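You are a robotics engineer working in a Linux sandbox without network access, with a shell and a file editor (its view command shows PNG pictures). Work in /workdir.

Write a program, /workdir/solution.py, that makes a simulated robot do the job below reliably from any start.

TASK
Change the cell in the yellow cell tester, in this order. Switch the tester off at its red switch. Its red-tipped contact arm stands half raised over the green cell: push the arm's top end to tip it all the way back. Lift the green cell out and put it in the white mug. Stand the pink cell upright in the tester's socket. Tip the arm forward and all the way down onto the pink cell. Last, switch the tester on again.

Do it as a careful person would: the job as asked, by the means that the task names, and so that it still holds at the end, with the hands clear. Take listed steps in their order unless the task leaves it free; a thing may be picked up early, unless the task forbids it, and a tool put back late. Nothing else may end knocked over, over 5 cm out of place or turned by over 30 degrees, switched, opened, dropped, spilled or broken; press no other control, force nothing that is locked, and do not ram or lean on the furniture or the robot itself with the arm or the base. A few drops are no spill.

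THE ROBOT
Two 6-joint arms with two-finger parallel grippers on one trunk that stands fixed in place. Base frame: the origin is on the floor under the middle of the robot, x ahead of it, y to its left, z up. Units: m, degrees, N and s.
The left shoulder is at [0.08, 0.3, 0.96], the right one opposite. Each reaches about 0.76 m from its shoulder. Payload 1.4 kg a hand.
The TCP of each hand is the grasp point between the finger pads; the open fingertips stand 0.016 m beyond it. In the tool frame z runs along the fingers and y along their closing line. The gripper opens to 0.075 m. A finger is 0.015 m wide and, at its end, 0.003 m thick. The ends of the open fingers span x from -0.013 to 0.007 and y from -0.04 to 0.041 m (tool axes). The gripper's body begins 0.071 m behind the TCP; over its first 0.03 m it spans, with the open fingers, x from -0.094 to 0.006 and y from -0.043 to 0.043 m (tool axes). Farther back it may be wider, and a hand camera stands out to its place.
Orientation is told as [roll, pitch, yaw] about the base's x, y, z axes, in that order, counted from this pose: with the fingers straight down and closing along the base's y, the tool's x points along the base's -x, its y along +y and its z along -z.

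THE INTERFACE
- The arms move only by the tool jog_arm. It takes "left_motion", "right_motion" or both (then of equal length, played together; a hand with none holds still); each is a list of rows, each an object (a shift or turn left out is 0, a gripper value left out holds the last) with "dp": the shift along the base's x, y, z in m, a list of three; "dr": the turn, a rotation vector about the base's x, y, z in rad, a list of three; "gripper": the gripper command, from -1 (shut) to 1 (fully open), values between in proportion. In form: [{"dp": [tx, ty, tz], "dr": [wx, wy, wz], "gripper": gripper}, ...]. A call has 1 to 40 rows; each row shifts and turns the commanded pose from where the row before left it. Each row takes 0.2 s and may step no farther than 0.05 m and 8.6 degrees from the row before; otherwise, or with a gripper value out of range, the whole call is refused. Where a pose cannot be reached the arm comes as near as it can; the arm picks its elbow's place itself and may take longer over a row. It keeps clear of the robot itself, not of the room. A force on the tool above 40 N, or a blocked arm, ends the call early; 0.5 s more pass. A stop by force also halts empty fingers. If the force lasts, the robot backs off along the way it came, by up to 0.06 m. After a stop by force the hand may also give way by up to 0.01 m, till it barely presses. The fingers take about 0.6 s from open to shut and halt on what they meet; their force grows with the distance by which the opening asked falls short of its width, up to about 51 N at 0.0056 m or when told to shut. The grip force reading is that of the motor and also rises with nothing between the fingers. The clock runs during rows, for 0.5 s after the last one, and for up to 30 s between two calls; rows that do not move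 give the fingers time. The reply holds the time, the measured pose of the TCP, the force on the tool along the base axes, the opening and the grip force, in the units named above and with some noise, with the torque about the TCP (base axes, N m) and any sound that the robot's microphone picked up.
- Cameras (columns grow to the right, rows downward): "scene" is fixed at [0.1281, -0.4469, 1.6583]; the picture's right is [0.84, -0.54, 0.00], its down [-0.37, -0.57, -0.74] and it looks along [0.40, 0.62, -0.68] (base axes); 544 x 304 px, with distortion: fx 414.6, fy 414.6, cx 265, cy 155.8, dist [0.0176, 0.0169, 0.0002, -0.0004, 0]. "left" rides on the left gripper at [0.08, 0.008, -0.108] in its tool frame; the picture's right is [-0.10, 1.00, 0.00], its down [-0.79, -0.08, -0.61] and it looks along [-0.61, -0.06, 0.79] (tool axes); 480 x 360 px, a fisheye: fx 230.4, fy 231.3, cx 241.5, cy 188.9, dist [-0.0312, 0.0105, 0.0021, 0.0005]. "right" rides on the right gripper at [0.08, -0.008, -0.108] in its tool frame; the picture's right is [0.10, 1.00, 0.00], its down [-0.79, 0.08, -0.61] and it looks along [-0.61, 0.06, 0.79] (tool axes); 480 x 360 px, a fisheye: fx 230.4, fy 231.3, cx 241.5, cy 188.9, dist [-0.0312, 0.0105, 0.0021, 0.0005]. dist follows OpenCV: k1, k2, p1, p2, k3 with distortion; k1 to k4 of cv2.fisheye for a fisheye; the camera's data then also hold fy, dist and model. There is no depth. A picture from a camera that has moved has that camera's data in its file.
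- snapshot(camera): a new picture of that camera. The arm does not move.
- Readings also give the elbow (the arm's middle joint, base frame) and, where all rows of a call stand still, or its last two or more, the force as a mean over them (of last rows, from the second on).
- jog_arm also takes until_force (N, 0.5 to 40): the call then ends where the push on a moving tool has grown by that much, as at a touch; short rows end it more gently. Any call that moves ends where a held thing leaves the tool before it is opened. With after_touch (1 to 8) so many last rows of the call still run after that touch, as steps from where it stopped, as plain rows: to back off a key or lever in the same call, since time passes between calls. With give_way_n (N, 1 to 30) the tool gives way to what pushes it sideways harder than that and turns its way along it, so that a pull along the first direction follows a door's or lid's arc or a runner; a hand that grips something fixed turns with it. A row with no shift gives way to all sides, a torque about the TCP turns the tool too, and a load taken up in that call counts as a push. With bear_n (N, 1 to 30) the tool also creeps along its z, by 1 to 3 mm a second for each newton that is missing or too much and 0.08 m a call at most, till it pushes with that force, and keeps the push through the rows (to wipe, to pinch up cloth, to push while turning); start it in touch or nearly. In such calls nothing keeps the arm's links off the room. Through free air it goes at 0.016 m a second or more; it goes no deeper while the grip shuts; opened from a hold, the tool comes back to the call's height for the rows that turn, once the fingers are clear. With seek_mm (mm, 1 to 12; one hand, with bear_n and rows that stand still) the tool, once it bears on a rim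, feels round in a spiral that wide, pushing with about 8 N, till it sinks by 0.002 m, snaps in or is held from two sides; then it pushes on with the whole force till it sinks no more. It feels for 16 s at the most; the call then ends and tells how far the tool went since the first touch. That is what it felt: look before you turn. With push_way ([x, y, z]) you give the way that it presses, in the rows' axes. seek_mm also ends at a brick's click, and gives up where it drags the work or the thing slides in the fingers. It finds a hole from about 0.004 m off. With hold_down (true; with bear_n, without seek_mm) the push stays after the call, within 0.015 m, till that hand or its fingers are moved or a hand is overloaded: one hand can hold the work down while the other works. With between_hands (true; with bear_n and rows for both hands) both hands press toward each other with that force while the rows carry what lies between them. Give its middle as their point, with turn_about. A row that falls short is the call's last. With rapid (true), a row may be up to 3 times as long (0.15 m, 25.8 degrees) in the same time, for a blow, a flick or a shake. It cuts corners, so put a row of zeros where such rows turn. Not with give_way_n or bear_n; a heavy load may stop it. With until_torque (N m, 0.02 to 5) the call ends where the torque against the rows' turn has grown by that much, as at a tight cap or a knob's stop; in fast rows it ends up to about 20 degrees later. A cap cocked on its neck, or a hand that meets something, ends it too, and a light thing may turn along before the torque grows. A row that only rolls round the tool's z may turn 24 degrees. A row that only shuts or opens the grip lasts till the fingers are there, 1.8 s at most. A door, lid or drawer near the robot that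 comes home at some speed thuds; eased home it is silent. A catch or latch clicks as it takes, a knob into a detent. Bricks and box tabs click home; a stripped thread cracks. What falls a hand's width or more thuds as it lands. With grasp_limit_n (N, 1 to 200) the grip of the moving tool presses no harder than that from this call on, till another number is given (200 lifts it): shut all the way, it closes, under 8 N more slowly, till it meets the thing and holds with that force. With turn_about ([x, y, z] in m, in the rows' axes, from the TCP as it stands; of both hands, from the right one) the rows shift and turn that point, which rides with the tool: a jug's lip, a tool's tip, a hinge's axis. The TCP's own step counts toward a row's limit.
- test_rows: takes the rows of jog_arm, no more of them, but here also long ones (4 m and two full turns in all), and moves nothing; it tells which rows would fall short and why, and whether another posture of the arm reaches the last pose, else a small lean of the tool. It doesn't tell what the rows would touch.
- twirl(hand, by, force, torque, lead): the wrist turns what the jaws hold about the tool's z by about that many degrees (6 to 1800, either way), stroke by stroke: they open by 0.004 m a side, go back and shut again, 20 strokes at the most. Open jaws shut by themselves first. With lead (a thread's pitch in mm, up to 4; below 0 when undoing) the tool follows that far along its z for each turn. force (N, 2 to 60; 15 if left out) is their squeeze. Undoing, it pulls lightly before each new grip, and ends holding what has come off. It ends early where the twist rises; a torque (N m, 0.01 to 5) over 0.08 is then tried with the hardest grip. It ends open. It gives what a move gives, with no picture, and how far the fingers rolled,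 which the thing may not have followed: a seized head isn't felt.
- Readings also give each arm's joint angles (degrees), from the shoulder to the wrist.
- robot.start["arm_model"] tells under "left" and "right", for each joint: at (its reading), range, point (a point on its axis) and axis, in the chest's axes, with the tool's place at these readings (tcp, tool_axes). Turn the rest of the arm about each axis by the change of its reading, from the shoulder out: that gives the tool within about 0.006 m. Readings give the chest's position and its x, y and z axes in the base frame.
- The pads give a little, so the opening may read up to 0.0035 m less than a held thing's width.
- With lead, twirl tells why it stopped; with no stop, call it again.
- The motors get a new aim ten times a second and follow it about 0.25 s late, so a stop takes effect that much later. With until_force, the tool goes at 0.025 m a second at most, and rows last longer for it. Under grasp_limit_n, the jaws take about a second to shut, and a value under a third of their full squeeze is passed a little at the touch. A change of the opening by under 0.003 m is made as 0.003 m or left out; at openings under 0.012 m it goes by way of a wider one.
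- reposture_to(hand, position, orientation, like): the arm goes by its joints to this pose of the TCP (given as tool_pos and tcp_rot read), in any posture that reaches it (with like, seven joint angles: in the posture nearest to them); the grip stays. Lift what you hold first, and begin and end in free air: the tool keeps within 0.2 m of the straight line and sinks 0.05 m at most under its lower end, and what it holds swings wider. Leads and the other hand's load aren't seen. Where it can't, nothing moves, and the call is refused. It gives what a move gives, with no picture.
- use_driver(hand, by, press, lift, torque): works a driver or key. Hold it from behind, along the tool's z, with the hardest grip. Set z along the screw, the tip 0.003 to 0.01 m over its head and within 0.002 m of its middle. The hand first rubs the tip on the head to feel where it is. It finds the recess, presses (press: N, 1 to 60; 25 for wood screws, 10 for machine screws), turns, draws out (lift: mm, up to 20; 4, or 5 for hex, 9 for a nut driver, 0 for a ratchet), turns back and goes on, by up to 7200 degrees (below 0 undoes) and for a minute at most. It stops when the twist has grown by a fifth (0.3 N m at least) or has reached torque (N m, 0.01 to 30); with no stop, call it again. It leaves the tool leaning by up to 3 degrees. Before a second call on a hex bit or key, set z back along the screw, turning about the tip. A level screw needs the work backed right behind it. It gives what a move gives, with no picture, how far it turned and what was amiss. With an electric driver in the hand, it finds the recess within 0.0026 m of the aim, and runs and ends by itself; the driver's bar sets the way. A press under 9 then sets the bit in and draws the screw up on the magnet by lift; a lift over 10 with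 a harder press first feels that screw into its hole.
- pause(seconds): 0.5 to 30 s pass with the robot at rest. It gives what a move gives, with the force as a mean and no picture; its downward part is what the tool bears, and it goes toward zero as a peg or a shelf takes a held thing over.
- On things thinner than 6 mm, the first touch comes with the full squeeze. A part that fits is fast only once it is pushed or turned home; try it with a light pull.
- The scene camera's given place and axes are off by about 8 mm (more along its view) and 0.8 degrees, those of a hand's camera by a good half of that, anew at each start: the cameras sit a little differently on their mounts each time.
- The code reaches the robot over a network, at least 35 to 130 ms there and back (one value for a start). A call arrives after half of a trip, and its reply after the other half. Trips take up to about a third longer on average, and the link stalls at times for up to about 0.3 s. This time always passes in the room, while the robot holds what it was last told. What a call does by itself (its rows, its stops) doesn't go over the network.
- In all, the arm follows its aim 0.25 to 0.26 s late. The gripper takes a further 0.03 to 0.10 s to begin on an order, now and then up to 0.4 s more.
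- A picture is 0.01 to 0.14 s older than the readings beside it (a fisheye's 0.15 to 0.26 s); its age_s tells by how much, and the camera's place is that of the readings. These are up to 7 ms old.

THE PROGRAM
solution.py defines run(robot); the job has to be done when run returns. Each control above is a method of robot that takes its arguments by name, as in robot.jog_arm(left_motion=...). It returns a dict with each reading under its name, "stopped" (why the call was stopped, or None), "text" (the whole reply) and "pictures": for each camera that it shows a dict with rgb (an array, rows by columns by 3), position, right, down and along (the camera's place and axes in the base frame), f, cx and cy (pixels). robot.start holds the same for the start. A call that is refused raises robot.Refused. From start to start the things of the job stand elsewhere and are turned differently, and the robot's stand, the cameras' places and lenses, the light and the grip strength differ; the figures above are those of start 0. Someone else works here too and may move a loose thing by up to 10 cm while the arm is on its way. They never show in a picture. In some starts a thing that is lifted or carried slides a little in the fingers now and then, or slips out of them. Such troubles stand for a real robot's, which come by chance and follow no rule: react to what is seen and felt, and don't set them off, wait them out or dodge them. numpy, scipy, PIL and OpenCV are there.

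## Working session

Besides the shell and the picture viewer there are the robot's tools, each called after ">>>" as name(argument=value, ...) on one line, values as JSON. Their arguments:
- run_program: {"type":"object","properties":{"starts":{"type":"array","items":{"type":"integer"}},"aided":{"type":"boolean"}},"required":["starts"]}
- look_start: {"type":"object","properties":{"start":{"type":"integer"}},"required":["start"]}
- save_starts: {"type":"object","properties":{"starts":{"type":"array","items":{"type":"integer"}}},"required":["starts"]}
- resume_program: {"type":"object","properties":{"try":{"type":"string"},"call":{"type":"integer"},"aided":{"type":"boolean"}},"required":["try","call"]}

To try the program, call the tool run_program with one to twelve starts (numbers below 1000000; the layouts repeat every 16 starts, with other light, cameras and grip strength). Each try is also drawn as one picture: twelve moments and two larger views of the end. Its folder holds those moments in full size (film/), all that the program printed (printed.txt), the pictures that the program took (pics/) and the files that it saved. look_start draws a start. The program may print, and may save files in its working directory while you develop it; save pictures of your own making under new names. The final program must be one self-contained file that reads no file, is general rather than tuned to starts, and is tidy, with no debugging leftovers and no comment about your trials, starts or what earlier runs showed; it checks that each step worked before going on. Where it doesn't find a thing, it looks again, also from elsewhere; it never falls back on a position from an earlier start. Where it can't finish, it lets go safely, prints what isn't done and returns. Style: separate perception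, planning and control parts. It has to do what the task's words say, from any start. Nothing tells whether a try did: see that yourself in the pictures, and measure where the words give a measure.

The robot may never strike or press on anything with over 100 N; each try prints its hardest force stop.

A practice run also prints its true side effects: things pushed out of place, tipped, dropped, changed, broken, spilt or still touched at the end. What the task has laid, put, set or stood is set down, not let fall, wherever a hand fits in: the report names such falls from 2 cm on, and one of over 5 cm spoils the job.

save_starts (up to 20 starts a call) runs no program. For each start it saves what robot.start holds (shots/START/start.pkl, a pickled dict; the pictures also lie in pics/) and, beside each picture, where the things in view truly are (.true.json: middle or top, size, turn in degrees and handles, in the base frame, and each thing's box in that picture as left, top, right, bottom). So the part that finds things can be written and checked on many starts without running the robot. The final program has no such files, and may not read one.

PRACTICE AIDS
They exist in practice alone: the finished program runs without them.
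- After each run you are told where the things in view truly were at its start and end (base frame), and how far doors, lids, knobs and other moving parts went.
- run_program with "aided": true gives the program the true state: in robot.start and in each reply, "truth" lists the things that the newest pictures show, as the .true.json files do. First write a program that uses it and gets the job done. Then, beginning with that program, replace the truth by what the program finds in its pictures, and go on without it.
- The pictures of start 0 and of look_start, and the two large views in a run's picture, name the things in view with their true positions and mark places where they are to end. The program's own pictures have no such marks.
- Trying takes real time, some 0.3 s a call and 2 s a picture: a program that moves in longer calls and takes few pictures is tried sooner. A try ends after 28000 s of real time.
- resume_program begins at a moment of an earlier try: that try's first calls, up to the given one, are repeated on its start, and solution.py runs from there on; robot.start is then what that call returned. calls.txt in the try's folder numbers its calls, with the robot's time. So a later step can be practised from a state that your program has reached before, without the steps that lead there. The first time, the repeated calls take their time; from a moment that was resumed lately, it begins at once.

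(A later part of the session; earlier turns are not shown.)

View /workdir/my/s0big.png

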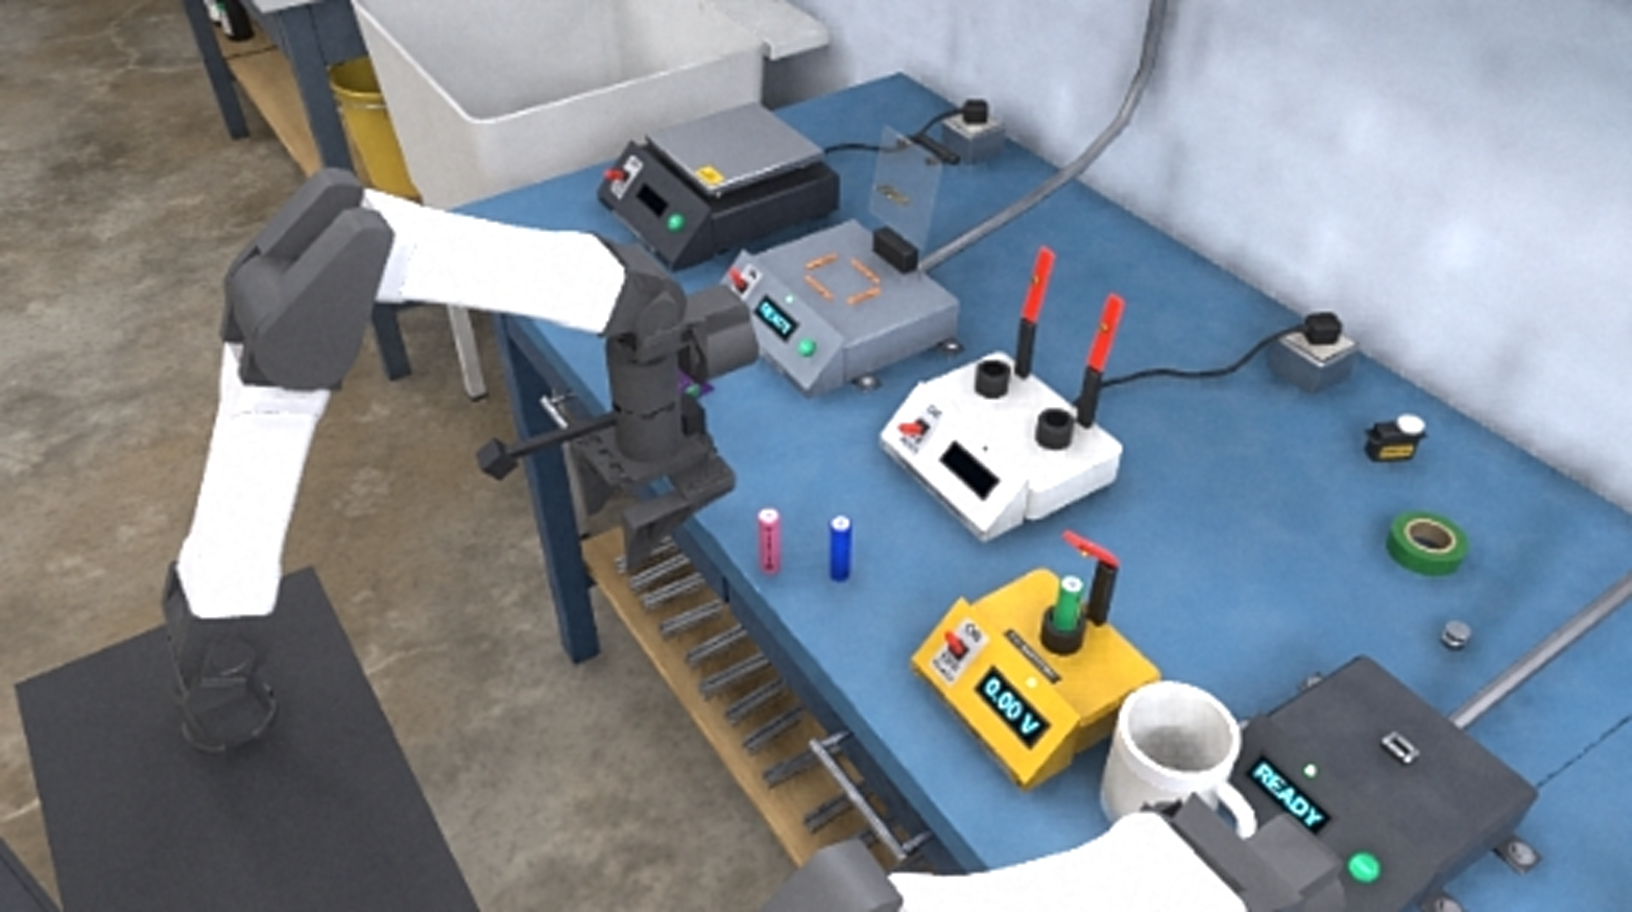

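View /workdir/my/scenes0.png

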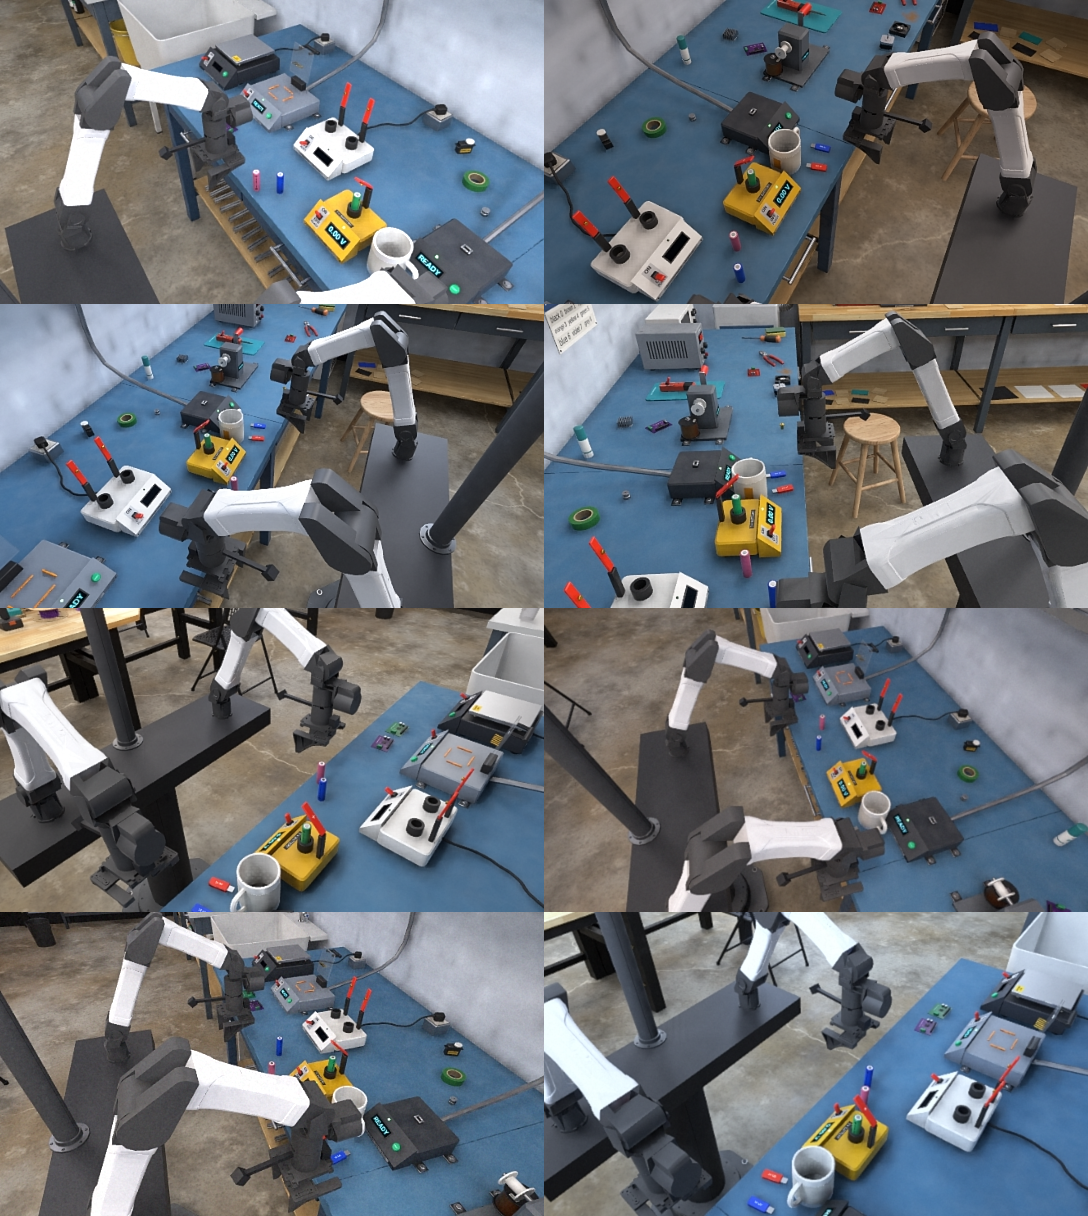

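View /workdir/my/scenes1.png

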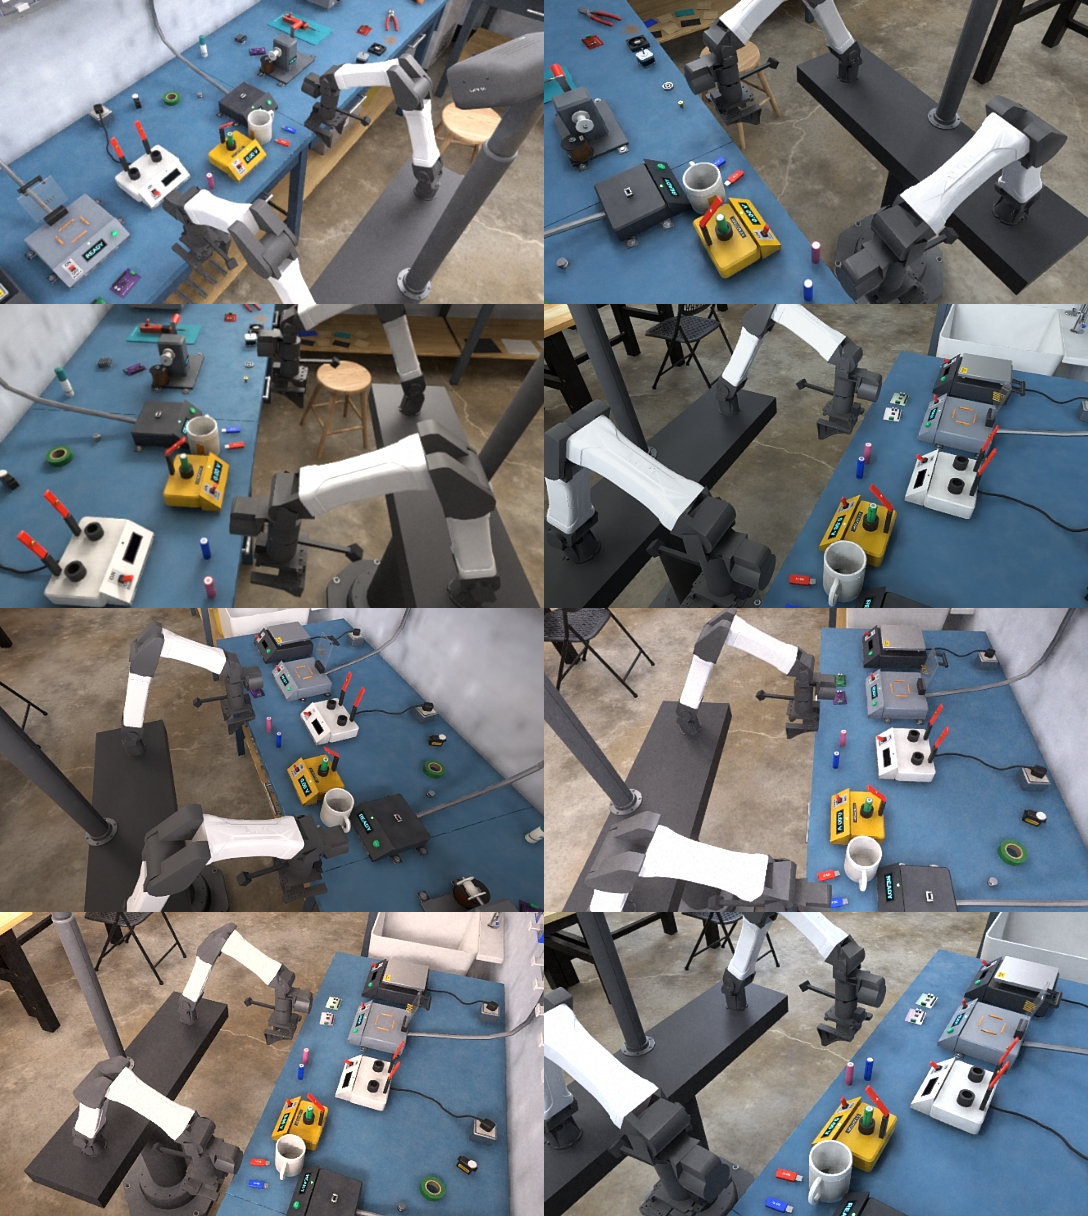

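```bash
cd /workdir; python3 -c "
import json,pickle,numpy as np
for i in range(16):
    T={}
    L=[]
    for c in ['scene','left','right']:
        for t in json.load(open(f'shots/{i}/pics/000_{c}.true.json'))['things']:
            k=(t['name'],tuple(t.get('centre',t.get('top'))))
            if k not in T: T[k]=t
    print('--- start',i)
    for k,t in T.items():
        if any(s in k[0] for s in ['cell','mug']):
            print('  ',{a:b for a,b in t.items() if a not in('box','moves','shut_open','tilt')})
    d=pickle.load(open(f'shots/{i}/start.pkl','rb'))
    print('   ',d['left_tool_pos'],d['right_tool_pos'],d['chest position'],d['pictures']['scene']['position'] if 'pictures' in d else d.keys())
" | cut -c1-220
```

```text
--- start 0
   {'name': 'cell tester power switch', 'centre': [0.556, 0.011, 0.914], 'handles': [[0.554, 0.011, 0.918]], 'axis': [0.0, 1.0, 0.0], 'pivot': [0.562, 0.011, 0.899], 'now': 44.0}
   {'name': 'cell tester contact arm', 'centre': [0.644, -0.03, 1.004], 'handles': [[0.625, -0.03, 1.023]], 'axis': [0.0, 1.0, 0.0], 'pivot': [0.666, -0.03, 0.982], 'now': 44.9}
   {'name': 'lithium cell', 'centre': [0.63, -0.03, 0.943], 'size': [0.018, 0.018, 0.066], 'yaw': 0.0, 'foot_top_z': [0.91, 0.975]}
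   {'name': 'blank mug', 'centre': [0.615, -0.178, 0.907], 'size': [0.08, 0.117, 0.095], 'yaw': 0.0, 'foot_top_z': [0.86, 0.955]}
   {'name': 'lithium cell', 'centre': [0.504, 0.202, 0.893], 'size': [0.018, 0.018, 0.066], 'yaw': -34.0, 'foot_top_z': [0.86, 0.925]}
   {'name': 'cell tester socket', 'top': [0.63, -0.03, 0.91], 'size': [0.022, 0.022], 'yaw': -90.0}
   {'name': 'lithium cell', 'centre': [0.55, 0.16, 0.893], 'size': [0.018, 0.018, 0.066], 'yaw': 0.0, 'foot_top_z': [0.86, 0.925]}
   {'name': 'cell charger power switch', 'centre': [0.687, 0.244, 0.905], 'handles': [[0.683, 0.244, 0.907]], 'axis': [0.0, 1.0, 0.0], 'pivot': [0.702, 0.244, 0.899], 'now': -0.0}
    [0.398, 0.2986, 0.8859] [0.3977, -0.3004, 0.8849] [0.0001, 0.0, 0.96] [ 0.1281 -0.4469  1.6583]
--- start 1
   {'name': 'cell tester power switch', 'centre': [0.556, 0.011, 0.914], 'handles': [[0.554, 0.011, 0.918]], 'axis': [0.0, 1.0, 0.0], 'pivot': [0.562, 0.011, 0.899], 'now': 44.0}
   {'name': 'cell tester contact arm', 'centre': [0.644, -0.03, 1.004], 'handles': [[0.625, -0.03, 1.023]], 'axis': [0.0, 1.0, 0.0], 'pivot': [0.666, -0.03, 0.982], 'now': 44.9}
   {'name': 'lithium cell', 'centre': [0.63, -0.03, 0.943], 'size': [0.018, 0.018, 0.066], 'yaw': 0.0, 'foot_top_z': [0.91, 0.975]}
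   {'name': 'blank mug', 'centre': [0.615, -0.178, 0.907], 'size': [0.08, 0.117, 0.095], 'yaw': 0.0, 'foot_top_z': [0.86, 0.955]}
   {'name': 'lithium cell', 'centre': [0.598, 0.102, 0.893], 'size': [0.018, 0.018, 0.066], 'yaw': 88.0, 'foot_top_z': [0.86, 0.925]}
   {'name': 'cell tester socket', 'top': [0.63, -0.03, 0.91], 'size': [0.022, 0.022], 'yaw': -90.0}
   {'name': 'lithium cell', 'centre': [0.55, 0.16, 0.893], 'size': [0.018, 0.018, 0.066], 'yaw': 0.0, 'foot_top_z': [0.86, 0.925]}
   {'name': 'cell charger power switch', 'centre': [0.687, 0.244, 0.905], 'handles': [[0.683, 0.244, 0.907]], 'axis': [0.0, 1.0, 0.0], 'pivot': [0.702, 0.244, 0.899], 'now': -0.0}
    [0.3974, 0.2981, 0.8864] [0.3979, -0.301, 0.885] [0.0001, 0.0, 0.9599] [0.2645 0.4158 1.7347]
--- start 2
   {'name': 'cell tester power switch', 'centre': [0.556, 0.011, 0.914], 'handles': [[0.554, 0.011, 0.918]], 'axis': [0.0, 1.0, 0.0], 'pivot': [0.562, 0.011, 0.899], 'now': 44.0}
   {'name': 'cell tester contact arm', 'centre': [0.644, -0.03, 1.004], 'handles': [[0.625, -0.03, 1.023]], 'axis': [0.0, 1.0, 0.0], 'pivot': [0.666, -0.03, 0.982], 'now': 44.9}
   {'name': 'lithium cell', 'centre': [0.63, -0.03, 0.943], 'size': [0.018, 0.018, 0.066], 'yaw': 0.0, 'foot_top_z': [0.91, 0.975]}
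   {'name': 'blank mug', 'centre': [0.615, -0.178, 0.907], 'size': [0.08, 0.117, 0.095], 'yaw': 0.0, 'foot_top_z': [0.86, 0.955]}
   {'name': 'lithium cell', 'centre': [0.507, 0.056, 0.893], 'size': [0.018, 0.018, 0.066], 'yaw': -45.0, 'foot_top_z': [0.86, 0.925]}
   {'name': 'cell tester socket', 'top': [0.63, -0.03, 0.91], 'size': [0.022, 0.022], 'yaw': -90.0}
   {'name': 'lithium cell', 'centre': [0.55, 0.16, 0.893], 'size': [0.018, 0.018, 0.066], 'yaw': 0.0, 'foot_top_z': [0.86, 0.925]}
   {'name': 'cell charger power switch', 'centre': [0.687, 0.244, 0.905], 'handles': [[0.683, 0.244, 0.907]], 'axis': [0.0, 1.0, 0.0], 'pivot': [0.702, 0.244, 0.899], 'now': -0.0}
   {'name': 'cell tester', 'centre': [0.607, -0.03, 0.918], 'size': [0.14, 0.136, 0.116], 'yaw': -90.0, 'foot_top_z': [0.86, 0.976]}
    [0.397, 0.3007, 0.8861] [0.3958, -0.3005, 0.8852] [-0.0001, -0.0001, 0.9599] [0.2229 0.5656 1.5985]
--- start 3
   {'name': 'cell tester power switch', 'centre': [0.556, 0.011, 0.914], 'handles': [[0.554, 0.011, 0.918]], 'axis': [0.0, 1.0, 0.0], 'pivot': [0.562, 0.011, 0.899], 'now': 44.0}
   {'name': 'cell tester contact arm', 'centre': [0.644, -0.03, 1.004], 'handles': [[0.625, -0.03, 1.023]], 'axis': [0.0, 1.0, 0.0], 'pivot': [0.666, -0.03, 0.982], 'now': 44.9}
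   {'name': 'lithium cell', 'centre': [0.63, -0.03, 0.943], 'size': [0.018, 0.018, 0.066], 'yaw': 0.0, 'foot_top_z': [0.91, 0.975]}
   {'name': 'blank mug', 'centre': [0.615, -0.178, 0.907], 'size': [0.08, 0.117, 0.095], 'yaw': 0.0, 'foot_top_z': [0.86, 0.955]}
   {'name': 'lithium cell', 'centre': [0.607, 0.082, 0.893], 'size': [0.018, 0.018, 0.066], 'yaw': 119.0, 'foot_top_z': [0.86, 0.925]}
   {'name': 'cell tester socket', 'top': [0.63, -0.03, 0.91], 'size': [0.022, 0.022], 'yaw': -90.0}
   {'name': 'lithium cell', 'centre': [0.55, 0.16, 0.893], 'size': [0.018, 0.018, 0.066], 'yaw': 0.0, 'foot_top_z': [0.86, 0.925]}
   {'name': 'cell charger power switch', 'centre': [0.687, 0.244, 0.905], 'handles': [[0.683, 0.244, 0.907]], 'axis': [0.0, 1.0, 0.0], 'pivot': [0.702, 0.244, 0.899], 'now': -0.0}
   {'name': 'cell tester', 'centre': [0.607, -0.03, 0.918], 'size': [0.14, 0.136, 0.116], 'yaw': -90.0, 'foot_top_z': [0.86, 0.976]}
    [0.3975, 0.3012, 0.885] [0.3985, -0.3001, 0.8845] [0.0001, -0.0001, 0.9601] [0.4935 0.6579 1.5455]
--- start 4
   {'name': 'cell tester power switch', 'centre': [0.556, 0.011, 0.914], 'handles': [[0.554, 0.011, 0.918]], 'axis': [0.0, 1.0, 0.0], 'pivot': [0.562, 0.011, 0.899], 'now': 44.0}
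   {'name': 'cell tester contact arm', 'centre': [0.644, -0.03, 1.004], 'handles': [[0.625, -0.03, 1.023]], 'axis': [0.0, 1.0, 0.0], 'pivot': [0.666, -0.03, 0.982], 'now': 44.9}
   {'name': 'lithium cell', 'centre': [0.63, -0.03, 0.943], 'size': [0.018, 0.018, 0.066], 'yaw': 0.0, 'foot_top_z': [0.91, 0.975]}
   {'name': 'blank mug', 'centre': [0.615, -0.178, 0.907], 'size': [0.08, 0.117, 0.095], 'yaw': 0.0, 'foot_top_z': [0.86, 0.955]}
   {'name': 'lithium cell', 'centre': [0.512, 0.211, 0.893], 'size': [0.018, 0.018, 0.066], 'yaw': 141.0, 'foot_top_z': [0.86, 0.925]}
   {'name': 'cell tester socket', 'top': [0.63, -0.03, 0.91], 'size': [0.022, 0.022], 'yaw': -90.0}
   {'name': 'lithium cell', 'centre': [0.55, 0.16, 0.893], 'size': [0.018, 0.018, 0.066], 'yaw': 0.0, 'foot_top_z': [0.86, 0.925]}
   {'name': 'cell charger power switch', 'centre': [0.687, 0.244, 0.905], 'handles': [[0.683, 0.244, 0.907]], 'axis': [0.0, 1.0, 0.0], 'pivot': [0.702, 0.244, 0.899], 'now': -0.0}
   {'name': 'cell tester', 'centre': [0.607, -0.03, 0.918], 'size': [0.14, 0.136, 0.116], 'yaw': -90.0, 'foot_top_z': [0.86, 0.976]}
    [0.397, 0.2999, 0.8938] [0.4008, -0.2992, 0.888] [-0.0002, -0.0001, 0.96] [ 0.9018 -0.4824  1.548 ]
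--- start 5
   {'name': 'cell tester power switch', 'centre': [0.556, 0.011, 0.914], 'handles': [[0.554, 0.011, 0.918]], 'axis': [0.0, 1.0, 0.0], 'pivot': [0.562, 0.011, 0.899], 'now': 44.0}
   {'name': 'cell tester contact arm', 'centre': [0.644, -0.03, 1.004], 'handles': [[0.625, -0.03, 1.023]], 'axis': [0.0, 1.0, 0.0], 'pivot': [0.666, -0.03, 0.982], 'now': 44.9}
   {'name': 'lithium cell', 'centre': [0.63, -0.03, 0.943], 'size': [0.018, 0.018, 0.066], 'yaw': 0.0, 'foot_top_z': [0.91, 0.975]}
   {'name': 'blank mug', 'centre': [0.615, -0.178, 0.907], 'size': [0.08, 0.117, 0.095], 'yaw': 0.0, 'foot_top_z': [0.86, 0.955]}
   {'name': 'lithium cell', 'centre': [0.596, 0.26, 0.893], 'size': [0.018, 0.018, 0.066], 'yaw': 113.0, 'foot_top_z': [0.86, 0.925]}
   {'name': 'cell tester socket', 'top': [0.63, -0.03, 0.91], 'size': [0.022, 0.022], 'yaw': -90.0}
   {'name': 'lithium cell', 'centre': [0.55, 0.16, 0.893], 'size': [0.018, 0.018, 0.066], 'yaw': 0.0, 'foot_top_z': [0.86, 0.925]}
   {'name': 'cell charger power switch', 'centre': [0.687, 0.244, 0.905], 'handles': [[0.683, 0.244, 0.907]], 'axis': [0.0, 1.0, 0.0], 'pivot': [0.702, 0.244, 0.899], 'now': -0.0}
    [0.3978, 0.3031, 0.885] [0.3975, -0.2976, 0.8843] [-0.0001, 0.0001, 0.96] [ 0.3083 -0.5239  1.6652]
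--- start 6
   {'name': 'cell tester power switch', 'centre': [0.556, 0.011, 0.914], 'handles': [[0.554, 0.011, 0.918]], 'axis': [0.0, 1.0, 0.0], 'pivot': [0.562, 0.011, 0.899], 'now': 44.0}
   {'name': 'cell tester contact arm', 'centre': [0.644, -0.03, 1.004], 'handles': [[0.625, -0.03, 1.023]], 'axis': [0.0, 1.0, 0.0], 'pivot': [0.666, -0.03, 0.982], 'now': 44.9}
   {'name': 'lithium cell', 'centre': [0.63, -0.03, 0.943], 'size': [0.018, 0.018, 0.066], 'yaw': 0.0, 'foot_top_z': [0.91, 0.975]}
   {'name': 'blank mug', 'centre': [0.615, -0.178, 0.907], 'size': [0.08, 0.117, 0.095], 'yaw': 0.0, 'foot_top_z': [0.86, 0.955]}
   {'name': 'lithium cell', 'centre': [0.488, 0.051, 0.893], 'size': [0.018, 0.018, 0.066], 'yaw': 90.0, 'foot_top_z': [0.86, 0.925]}
   {'name': 'cell tester socket', 'top': [0.63, -0.03, 0.91], 'size': [0.022, 0.022], 'yaw': -90.0}
   {'name': 'lithium cell', 'centre': [0.55, 0.16, 0.893], 'size': [0.018, 0.018, 0.066], 'yaw': 0.0, 'foot_top_z': [0.86, 0.925]}
   {'name': 'cell charger power switch', 'centre': [0.687, 0.244, 0.905], 'handles': [[0.683, 0.244, 0.907]], 'axis': [0.0, 1.0, 0.0], 'pivot': [0.702, 0.244, 0.899], 'now': -0.0}
    [0.398, 0.301, 0.8859] [0.3975, -0.3001, 0.8854] [0.0, 0.0, 0.9601] [ 0.2503 -0.6346  1.5251]
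--- start 7
   {'name': 'cell tester power switch', 'centre': [0.556, 0.061, 0.914], 'handles': [[0.554, 0.061, 0.918]], 'axis': [0.0, 1.0, 0.0], 'pivot': [0.562, 0.061, 0.899], 'now': 44.0}
   {'name': 'cell tester contact arm', 'centre': [0.644, 0.02, 1.004], 'handles': [[0.625, 0.02, 1.023]], 'axis': [0.0, 1.0, 0.0], 'pivot': [0.666, 0.02, 0.982], 'now': 44.9}
   {'name': 'lithium cell', 'centre': [0.63, 0.02, 0.943], 'size': [0.018, 0.018, 0.066], 'yaw': 0.0, 'foot_top_z': [0.91, 0.975]}
   {'name': 'blank mug', 'centre': [0.615, -0.128, 0.907], 'size': [0.08, 0.117, 0.095], 'yaw': 0.0, 'foot_top_z': [0.86, 0.955]}
   {'name': 'lithium cell', 'centre': [0.578, 0.143, 0.893], 'size': [0.018, 0.018, 0.066], 'yaw': 174.0, 'foot_top_z': [0.86, 0.925]}
   {'name': 'cell tester socket', 'top': [0.63, 0.02, 0.91], 'size': [0.022, 0.022], 'yaw': -90.0}
   {'name': 'lithium cell', 'centre': [0.55, 0.21, 0.893], 'size': [0.018, 0.018, 0.066], 'yaw': 0.0, 'foot_top_z': [0.86, 0.925]}
   {'name': 'cell charger power switch', 'centre': [0.687, 0.294, 0.905], 'handles': [[0.683, 0.294, 0.907]], 'axis': [0.0, 1.0, 0.0], 'pivot': [0.702, 0.294, 0.899], 'now': -0.0}
   {'name': 'cell tester', 'centre': [0.607, 0.02, 0.918], 'size': [0.14, 0.136, 0.116], 'yaw': -90.0, 'foot_top_z': [0.86, 0.976]}
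    [0.3973, 0.2992, 0.886] [0.3938, -0.2996, 0.885] [-0.0001, -0.0, 0.9601] [ 0.864  -0.4715  1.6034]
--- start 8
   {'name': 'cell tester power switch', 'centre': [0.556, 0.011, 0.914], 'handles': [[0.554, 0.011, 0.918]], 'axis': [0.0, 1.0, 0.0], 'pivot': [0.562, 0.011, 0.899], 'now': 44.0}
   {'name': 'cell tester contact arm', 'centre': [0.644, -0.03, 1.004], 'handles': [[0.625, -0.03, 1.023]], 'axis': [0.0, 1.0, 0.0], 'pivot': [0.666, -0.03, 0.982], 'now': 44.9}
   {'name': 'lithium cell', 'centre': [0.63, -0.03, 0.943], 'size': [0.018, 0.018, 0.066], 'yaw': 0.0, 'foot_top_z': [0.91, 0.975]}
   {'name': 'blank mug', 'centre': [0.615, -0.178, 0.907], 'size': [0.08, 0.117, 0.095], 'yaw': 0.0, 'foot_top_z': [0.86, 0.955]}
   {'name': 'lithium cell', 'centre': [0.598, 0.106, 0.893], 'size': [0.018, 0.018, 0.066], 'yaw': 123.0, 'foot_top_z': [0.86, 0.925]}
   {'name': 'cell tester socket', 'top': [0.63, -0.03, 0.91], 'size': [0.022, 0.022], 'yaw': -90.0}
   {'name': 'lithium cell', 'centre': [0.55, 0.16, 0.893], 'size': [0.018, 0.018, 0.066], 'yaw': 0.0, 'foot_top_z': [0.86, 0.925]}
   {'name': 'cell charger power switch', 'centre': [0.687, 0.244, 0.905], 'handles': [[0.683, 0.244, 0.907]], 'axis': [0.0, 1.0, 0.0], 'pivot': [0.702, 0.244, 0.899], 'now': -0.0}
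   {'name': 'cell tester', 'centre': [0.607, -0.03, 0.918], 'size': [0.14, 0.136, 0.116], 'yaw': -90.0, 'foot_top_z': [0.86, 0.976]}
    [0.3984, 0.2991, 0.886] [0.3969, -0.2995, 0.8849] [0.0001, -0.0002, 0.9599] [-0.0286  0.6014  1.9269]
--- start 9
   {'name': 'cell tester power switch', 'centre': [0.556, 0.061, 0.914], 'handles': [[0.554, 0.061, 0.918]], 'axis': [0.0, 1.0, 0.0], 'pivot': [0.562, 0.061, 0.899], 'now': 44.0}
   {'name': 'cell tester contact arm', 'centre': [0.644, 0.02, 1.004], 'handles': [[0.625, 0.02, 1.023]], 'axis': [0.0, 1.0, 0.0], 'pivot': [0.666, 0.02, 0.982], 'now': 44.9}
   {'name': 'lithium cell', 'centre': [0.63, 0.02, 0.943], 'size': [0.018, 0.018, 0.066], 'yaw': 0.0, 'foot_top_z': [0.91, 0.975]}
   {'name': 'blank mug', 'centre': [0.615, -0.128, 0.907], 'size': [0.08, 0.117, 0.095], 'yaw': 0.0, 'foot_top_z': [0.86, 0.955]}
   {'name': 'lithium cell', 'centre': [0.493, 0.153, 0.893], 'size': [0.018, 0.018, 0.066], 'yaw': 8.0, 'foot_top_z': [0.86, 0.925]}
   {'name': 'cell tester socket', 'top': [0.63, 0.02, 0.91], 'size': [0.022, 0.022], 'yaw': -90.0}
   {'name': 'lithium cell', 'centre': [0.55, 0.21, 0.893], 'size': [0.018, 0.018, 0.066], 'yaw': 0.0, 'foot_top_z': [0.86, 0.925]}
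   {'name': 'cell charger power switch', 'centre': [0.687, 0.294, 0.905], 'handles': [[0.683, 0.294, 0.907]], 'axis': [0.0, 1.0, 0.0], 'pivot': [0.702, 0.294, 0.899], 'now': -0.0}
   {'name': 'cell tester', 'centre': [0.607, 0.02, 0.918], 'size': [0.14, 0.136, 0.116], 'yaw': -90.0, 'foot_top_z': [0.86, 0.976]}
    [0.3975, 0.2998, 0.8868] [0.3989, -0.2997, 0.8856] [-0.0001, -0.0, 0.96] [0.7262 0.4754 1.6643]
--- start 10
   {'name': 'cell tester power switch', 'centre': [0.606, 0.111, 0.914], 'handles': [[0.604, 0.111, 0.918]], 'axis': [0.0, 1.0, 0.0], 'pivot': [0.612, 0.111, 0.899], 'now': 44.0}
   {'name': 'cell tester contact arm', 'centre': [0.694, 0.07, 1.004], 'handles': [[0.675, 0.07, 1.023]], 'axis': [0.0, 1.0, 0.0], 'pivot': [0.716, 0.07, 0.982], 'now': 44.9}
   {'name': 'lithium cell', 'centre': [0.68, 0.07, 0.943], 'size': [0.018, 0.018, 0.066], 'yaw': 0.0, 'foot_top_z': [0.91, 0.975]}
   {'name': 'blank mug', 'centre': [0.665, -0.078, 0.907], 'size': [0.08, 0.117, 0.095], 'yaw': 0.0, 'foot_top_z': [0.86, 0.955]}
   {'name': 'lithium cell', 'centre': [0.575, 0.345, 0.893], 'size': [0.018, 0.018, 0.066], 'yaw': -86.0, 'foot_top_z': [0.86, 0.925]}
   {'name': 'cell tester socket', 'top': [0.68, 0.07, 0.91], 'size': [0.022, 0.022], 'yaw': -90.0}
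   {'name': 'lithium cell', 'centre': [0.6, 0.26, 0.893], 'size': [0.018, 0.018, 0.066], 'yaw': 0.0, 'foot_top_z': [0.86, 0.925]}
   {'name': 'cell charger power switch', 'centre': [0.737, 0.344, 0.905], 'handles': [[0.733, 0.344, 0.907]], 'axis': [0.0, 1.0, 0.0], 'pivot': [0.752, 0.344, 0.899], 'now': -0.0}
   {'name': 'cell tester', 'centre': [0.657, 0.07, 0.918], 'size': [0.14, 0.136, 0.116], 'yaw': -90.0, 'foot_top_z': [0.86, 0.976]}
    [0.3969, 0.3002, 0.8859] [0.3978, -0.3001, 0.8846] [0.0, -0.0, 0.9598] [0.4479 0.6758 1.6088]
--- start 11
   {'name': 'cell tester power switch', 'centre': [0.556, 0.011, 0.914], 'handles': [[0.554, 0.011, 0.918]], 'axis': [0.0, 1.0, 0.0], 'pivot': [0.562, 0.011, 0.899], 'now': 44.0}
   {'name': 'cell tester contact arm', 'centre': [0.644, -0.03, 1.004], 'handles': [[0.625, -0.03, 1.023]], 'axis': [0.0, 1.0, 0.0], 'pivot': [0.666, -0.03, 0.982], 'now': 44.9}
   {'name': 'lithium cell', 'centre': [0.63, -0.03, 0.943], 'size': [0.018, 0.018, 0.066], 'yaw': 0.0, 'foot_top_z': [0.91, 0.975]}
   {'name': 'blank mug', 'centre': [0.615, -0.178, 0.907], 'size': [0.08, 0.117, 0.095], 'yaw': 0.0, 'foot_top_z': [0.86, 0.955]}
   {'name': 'lithium cell', 'centre': [0.55, 0.223, 0.893], 'size': [0.018, 0.018, 0.066], 'yaw': -79.0, 'foot_top_z': [0.86, 0.925]}
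   {'name': 'cell tester socket', 'top': [0.63, -0.03, 0.91], 'size': [0.022, 0.022], 'yaw': -90.0}
   {'name': 'lithium cell', 'centre': [0.55, 0.16, 0.893], 'size': [0.018, 0.018, 0.066], 'yaw': 0.0, 'foot_top_z': [0.86, 0.925]}
   {'name': 'cell charger power switch', 'centre': [0.687, 0.244, 0.905], 'handles': [[0.683, 0.244, 0.907]], 'axis': [0.0, 1.0, 0.0], 'pivot': [0.702, 0.244, 0.899], 'now': -0.0}
   {'name': 'cell tester', 'centre': [0.607, -0.03, 0.918], 'size': [0.14, 0.136, 0.116], 'yaw': -90.0, 'foot_top_z': [0.86, 0.976]}
    [0.3995, 0.2975, 0.8855] [0.3971, -0.3004, 0.8848] [-0.0, -0.0001, 0.9602] [ 0.7242 -0.585   1.5754]
--- start 12
   {'name': 'cell tester power switch', 'centre': [0.556, 0.011, 0.914], 'handles': [[0.554, 0.011, 0.918]], 'axis': [0.0, 1.0, 0.0], 'pivot': [0.562, 0.011, 0.899], 'now': 44.0}
   {'name': 'cell tester contact arm', 'centre': [0.644, -0.03, 1.004], 'handles': [[0.625, -0.03, 1.023]], 'axis': [0.0, 1.0, 0.0], 'pivot': [0.666, -0.03, 0.982], 'now': 44.9}
   {'name': 'lithium cell', 'centre': [0.63, -0.03, 0.943], 'size': [0.018, 0.018, 0.066], 'yaw': 0.0, 'foot_top_z': [0.91, 0.975]}
   {'name': 'blank mug', 'centre': [0.615, -0.178, 0.907], 'size': [0.08, 0.117, 0.095], 'yaw': 0.0, 'foot_top_z': [0.86, 0.955]}
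   {'name': 'lithium cell', 'centre': [0.54, 0.244, 0.893], 'size': [0.018, 0.018, 0.066], 'yaw': 36.0, 'foot_top_z': [0.86, 0.925]}
   {'name': 'cell tester socket', 'top': [0.63, -0.03, 0.91], 'size': [0.022, 0.022], 'yaw': -90.0}
   {'name': 'lithium cell', 'centre': [0.55, 0.16, 0.893], 'size': [0.018, 0.018, 0.066], 'yaw': 0.0, 'foot_top_z': [0.86, 0.925]}
   {'name': 'cell charger power switch', 'centre': [0.687, 0.244, 0.905], 'handles': [[0.683, 0.244, 0.907]], 'axis': [0.0, 1.0, 0.0], 'pivot': [0.702, 0.244, 0.899], 'now': -0.0}
   {'name': 'cell tester', 'centre': [0.607, -0.03, 0.918], 'size': [0.14, 0.136, 0.116], 'yaw': -90.0, 'foot_top_z': [0.86, 0.976]}
    [0.3972, 0.2997, 0.8856] [0.3975, -0.3005, 0.8843] [0.0, -0.0001, 0.9599] [ 0.2958 -0.5214  1.667 ]
--- start 13
   {'name': 'cell tester power switch', 'centre': [0.556, 0.011, 0.914], 'handles': [[0.554, 0.011, 0.918]], 'axis': [0.0, 1.0, 0.0], 'pivot': [0.562, 0.011, 0.899], 'now': 44.0}
   {'name': 'cell tester contact arm', 'centre': [0.644, -0.03, 1.004], 'handles': [[0.625, -0.03, 1.023]], 'axis': [0.0, 1.0, 0.0], 'pivot': [0.666, -0.03, 0.982], 'now': 44.9}
   {'name': 'lithium cell', 'centre': [0.63, -0.03, 0.943], 'size': [0.018, 0.018, 0.066], 'yaw': 0.0, 'foot_top_z': [0.91, 0.975]}
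   {'name': 'blank mug', 'centre': [0.615, -0.178, 0.907], 'size': [0.08, 0.117, 0.095], 'yaw': 0.0, 'foot_top_z': [0.86, 0.955]}
   {'name': 'lithium cell', 'centre': [0.571, 0.25, 0.893], 'size': [0.018, 0.018, 0.066], 'yaw': -165.0, 'foot_top_z': [0.86, 0.925]}
   {'name': 'cell tester socket', 'top': [0.63, -0.03, 0.91], 'size': [0.022, 0.022], 'yaw': -90.0}
   {'name': 'lithium cell', 'centre': [0.55, 0.16, 0.893], 'size': [0.018, 0.018, 0.066], 'yaw': 0.0, 'foot_top_z': [0.86, 0.925]}
   {'name': 'cell charger power switch', 'centre': [0.687, 0.244, 0.905], 'handles': [[0.683, 0.244, 0.907]], 'axis': [0.0, 1.0, 0.0], 'pivot': [0.702, 0.244, 0.899], 'now': -0.0}
    [0.398, 0.2987, 0.8871] [0.3983, -0.3003, 0.8857] [-0.0002, 0.0, 0.96] [ 0.5012 -0.4993  1.7059]
--- start 14
   {'name': 'cell tester power switch', 'centre': [0.556, 0.011, 0.914], 'handles': [[0.554, 0.011, 0.918]], 'axis': [0.0, 1.0, 0.0], 'pivot': [0.562, 0.011, 0.899], 'now': 44.0}
   {'name': 'cell tester contact arm', 'centre': [0.644, -0.03, 1.004], 'handles': [[0.625, -0.03, 1.023]], 'axis': [0.0, 1.0, 0.0], 'pivot': [0.666, -0.03, 0.982], 'now': 44.9}
   {'name': 'lithium cell', 'centre': [0.63, -0.03, 0.943], 'size': [0.018, 0.018, 0.066], 'yaw': 0.0, 'foot_top_z': [0.91, 0.975]}
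   {'name': 'blank mug', 'centre': [0.615, -0.178, 0.907], 'size': [0.08, 0.117, 0.095], 'yaw': 0.0, 'foot_top_z': [0.86, 0.955]}
   {'name': 'lithium cell', 'centre': [0.545, 0.233, 0.893], 'size': [0.018, 0.018, 0.066], 'yaw': 170.0, 'foot_top_z': [0.86, 0.925]}
   {'name': 'cell tester socket', 'top': [0.63, -0.03, 0.91], 'size': [0.022, 0.022], 'yaw': -90.0}
   {'name': 'lithium cell', 'centre': [0.55, 0.16, 0.893], 'size': [0.018, 0.018, 0.066], 'yaw': 0.0, 'foot_top_z': [0.86, 0.925]}
   {'name': 'cell charger power switch', 'centre': [0.687, 0.244, 0.905], 'handles': [[0.683, 0.244, 0.907]], 'axis': [0.0, 1.0, 0.0], 'pivot': [0.702, 0.244, 0.899], 'now': -0.0}
    [0.3963, 0.3008, 0.8857] [0.3972, -0.2999, 0.8854] [0.0001, -0.0, 0.9601] [ 0.7575 -0.7321  1.9275]
--- start 15
   {'name': 'cell tester power switch', 'centre': [0.556, 0.061, 0.914], 'handles': [[0.554, 0.061, 0.918]], 'axis': [0.0, 1.0, 0.0], 'pivot': [0.562, 0.061, 0.899], 'now': 44.0}
   {'name': 'cell tester contact arm', 'centre': [0.644, 0.02, 1.004], 'handles': [[0.625, 0.02, 1.023]], 'axis': [0.0, 1.0, 0.0], 'pivot': [0.666, 0.02, 0.982], 'now': 44.9}
   {'name': 'lithium cell', 'centre': [0.63, 0.02, 0.943], 'size': [0.018, 0.018, 0.066], 'yaw': 0.0, 'foot_top_z': [0.91, 0.975]}
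   {'name': 'blank mug', 'centre': [0.615, -0.128, 0.907], 'size': [0.08, 0.117, 0.095], 'yaw': 0.0, 'foot_top_z': [0.86, 0.955]}
   {'name': 'lithium cell', 'centre': [0.517, 0.17, 0.893], 'size': [0.018, 0.018, 0.066], 'yaw': 123.0, 'foot_top_z': [0.86, 0.925]}
   {'name': 'cell tester socket', 'top': [0.63, 0.02, 0.91], 'size': [0.022, 0.022], 'yaw': -90.0}
   {'name': 'lithium cell', 'centre': [0.55, 0.21, 0.893], 'size': [0.018, 0.018, 0.066], 'yaw': 0.0, 'foot_top_z': [0.86, 0.925]}
   {'name': 'cell charger power switch', 'centre': [0.687, 0.294, 0.905], 'handles': [[0.683, 0.294, 0.907]], 'axis': [0.0, 1.0, 0.0], 'pivot': [0.702, 0.294, 0.899], 'now': -0.0}
   {'name': 'cell tester', 'centre': [0.607, 0.02, 0.918], 'size': [0.14, 0.136, 0.116], 'yaw': -90.0, 'foot_top_z': [0.86, 0.976]}
   {'name': 'cell charger', 'centre': [0.757, 0.25, 0.918], 'size': [0.18, 0.156, 0.116], 'yaw': -90.0, 'foot_top_z': [0.86, 0.976]}
    [0.3962, 0.2975, 0.8845] [0.3957, -0.2983, 0.8841] [0.0, -0.0001, 0.96] [ 0.8105 -0.5066  1.5978]
```

```bash
cd /workdir; python3 -c "
import cv2,numpy as np,pickle
ims=[]
for i in [0,1,5,10]:
    ims.append(np.hstack([cv2.imread(f'shots/{i}/pics/000_{c}.png') for c in ['left','right']]))
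cv2.imwrite('my/hands.png',np.vstack([np.hstack(ims[:2]),np.hstack(ims[2:])]))
for i in range(16):
    d=pickle.load(open(f'shots/{i}/start.pkl','rb'))
    for c in ['scene','left','right']:
        p=d['pictures'][c]
        print(i,c,p['rgb'].shape,p['f'],p['fy'],p['cx'],p['cy'],p['dist'],p['model'],p['age_s'])
"
```

```text
0 scene (304, 544, 3) 414.6 414.6 265.0 155.8 [ 0.0176  0.0169  0.0002 -0.0004  0.    ] radial 0.042
0 left (360, 480, 3) 230.4 231.3 241.5 188.9 [-0.0312  0.0105  0.0021  0.0005] fisheye 0.206
0 right (360, 480, 3) 230.4 231.3 241.5 188.9 [-0.0312  0.0105  0.0021  0.0005] fisheye 0.206
1 scene (304, 544, 3) 414.6 414.6 265.0 155.8 [ 0.0176  0.0169  0.0002 -0.0004  0.    ] radial 0.109
1 left (360, 480, 3) 230.4 231.3 241.5 188.9 [-0.0312  0.0105  0.0021  0.0005] fisheye 0.236
1 right (360, 480, 3) 230.4 231.3 241.5 188.9 [-0.0312  0.0105  0.0021  0.0005] fisheye 0.254
2 scene (304, 544, 3) 318.6 318.6 265.0 155.8 [ 0.0176  0.0169  0.0002 -0.0004  0.    ] radial 0.042
2 left (360, 480, 3) 230.4 231.3 241.5 188.9 [-0.0312  0.0105  0.0021  0.0005] fisheye 0.206
2 right (360, 480, 3) 230.4 231.3 241.5 188.9 [-0.0312  0.0105  0.0021  0.0005] fisheye 0.202
3 scene (304, 544, 3) 414.6 414.6 265.0 155.8 [ 0.0176  0.0169  0.0002 -0.0004  0.    ] radial 0.064
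3 left (360, 480, 3) 230.4 231.3 241.5 188.9 [-0.0312  0.0105  0.0021  0.0005] fisheye 0.165
3 right (360, 480, 3) 230.4 231.3 241.5 188.9 [-0.0312  0.0105  0.0021  0.0005] fisheye 0.177
4 scene (304, 544, 3) 394.9 394.9 265.0 155.8 [ 0.0176  0.0169  0.0002 -0.0004  0.    ] radial 0.082
4 left (360, 480, 3) 230.4 231.3 241.5 188.9 [-0.0312  0.0105  0.0021  0.0005] fisheye 0.159
4 right (360, 480, 3) 230.4 231.3 241.5 188.9 [-0.0312  0.0105  0.0021  0.0005] fisheye 0.228
5 scene (304, 544, 3) 294.5 294.5 265.0 155.8 [ 0.0176  0.0169  0.0002 -0.0004  0.    ] radial 0.102
5 left (360, 480, 3) 230.4 231.3 241.5 188.9 [-0.0312  0.0105  0.0021  0.0005] fisheye 0.212
5 right (360, 480, 3) 230.4 231.3 241.5 188.9 [-0.0312  0.0105  0.0021  0.0005] fisheye 0.177
6 scene (304, 544, 3) 329.8 329.9 265.0 155.8 [ 0.0176  0.0169  0.0002 -0.0004  0.    ] radial 0.047
6 left (360, 480, 3) 230.4 231.3 241.5 188.9 [-0.0312  0.0105  0.0021  0.0005] fisheye 0.161
6 right (360, 480, 3) 230.4 231.3 241.5 188.9 [-0.0312  0.0105  0.0021  0.0005] fisheye 0.163
7 scene (304, 544, 3) 414.6 414.6 265.0 155.8 [ 0.0176  0.0169  0.0002 -0.0004  0.    ] radial 0.027
7 left (360, 480, 3) 230.4 231.3 241.5 188.9 [-0.0312  0.0105  0.0021  0.0005] fisheye 0.175
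7 right (360, 480, 3) 230.4 231.3 241.5 188.9 [-0.0312  0.0105  0.0021  0.0005] fisheye 0.22
8 scene (304, 544, 3) 414.6 414.6 265.0 155.8 [ 0.0176  0.0169  0.0002 -0.0004  0.    ] radial 0.045
8 left (360, 480, 3) 230.4 231.3 241.5 188.9 [-0.0312  0.0105  0.0021  0.0005] fisheye 0.193
8 right (360, 480, 3) 230.4 231.3 241.5 188.9 [-0.0312  0.0105  0.0021  0.0005] fisheye 0.207
9 scene (304, 544, 3) 414.6 414.6 265.0 155.8 [ 0.0176  0.0169  0.0002 -0.0004  0.    ] radial 0.019
9 left (360, 480, 3) 230.4 231.3 241.5 188.9 [-0.0312  0.0105  0.0021  0.0005] fisheye 0.214
9 right (360, 480, 3) 230.4 231.3 241.5 188.9 [-0.0312  0.0105  0.0021  0.0005] fisheye 0.229
10 scene (304, 544, 3) 373.8 373.8 265.0 155.8 [ 0.0176  0.0169  0.0002 -0.0004  0.    ] radial 0.113
10 left (360, 480, 3) 230.4 231.3 241.5 188.9 [-0.0312  0.0105  0.0021  0.0005] fisheye 0.194
10 right (360, 480, 3) 230.4 231.3 241.5 188.9 [-0.0312  0.0105  0.0021  0.0005] fisheye 0.184
11 scene (304, 544, 3) 387.4 387.5 265.0 155.8 [ 0.0176  0.0169  0.0002 -0.0004  0.    ] radial 0.078
11 left (360, 480, 3) 230.4 231.3 241.5 188.9 [-0.0312  0.0105  0.0021  0.0005] fisheye 0.209
11 right (360, 480, 3) 230.4 231.3 241.5 188.9 [-0.0312  0.0105  0.0021  0.0005] fisheye 0.255
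12 scene (304, 544, 3) 300.3 300.3 265.0 155.8 [ 0.0176  0.0169  0.0002 -0.0004  0.    ] radial 0.07
12 left (360, 480, 3) 230.4 231.3 241.5 188.9 [-0.0312  0.0105  0.0021  0.0005] fisheye 0.219
12 right (360, 480, 3) 230.4 231.3 241.5 188.9 [-0.0312  0.0105  0.0021  0.0005] fisheye 0.176
13 scene (304, 544, 3) 353.1 353.1 265.0 155.8 [ 0.0176  0.0169  0.0002 -0.0004  0.    ] radial 0.111
13 left (360, 480, 3) 230.4 231.3 241.5 188.9 [-0.0312  0.0105  0.0021  0.0005] fisheye 0.241
13 right (360, 480, 3) 230.4 231.3 241.5 188.9 [-0.0312  0.0105  0.0021  0.0005] fisheye 0.18
14 scene (304, 544, 3) 414.6 414.6 265.0 155.8 [ 0.0176  0.0169  0.0002 -0.0004  0.    ] radial 0.086
14 left (360, 480, 3) 230.4 231.3 241.5 188.9 [-0.0312  0.0105  0.0021  0.0005] fisheye 0.176
14 right (360, 480, 3) 230.4 231.3 241.5 188.9 [-0.0312  0.0105  0.0021  0.0005] fisheye 0.198
15 scene (304, 544, 3) 414.6 414.6 265.0 155.8 [ 0.0176  0.0169  0.0002 -0.0004  0.    ] radial 0.111
15 left (360, 480, 3) 230.4 231.3 241.5 188.9 [-0.0312  0.0105  0.0021  0.0005] fisheye 0.224
15 right (360, 480, 3) 230.4 231.3 241.5 188.9 [-0.0312  0.0105  0.0021  0.0005] fisheye 0.235
```

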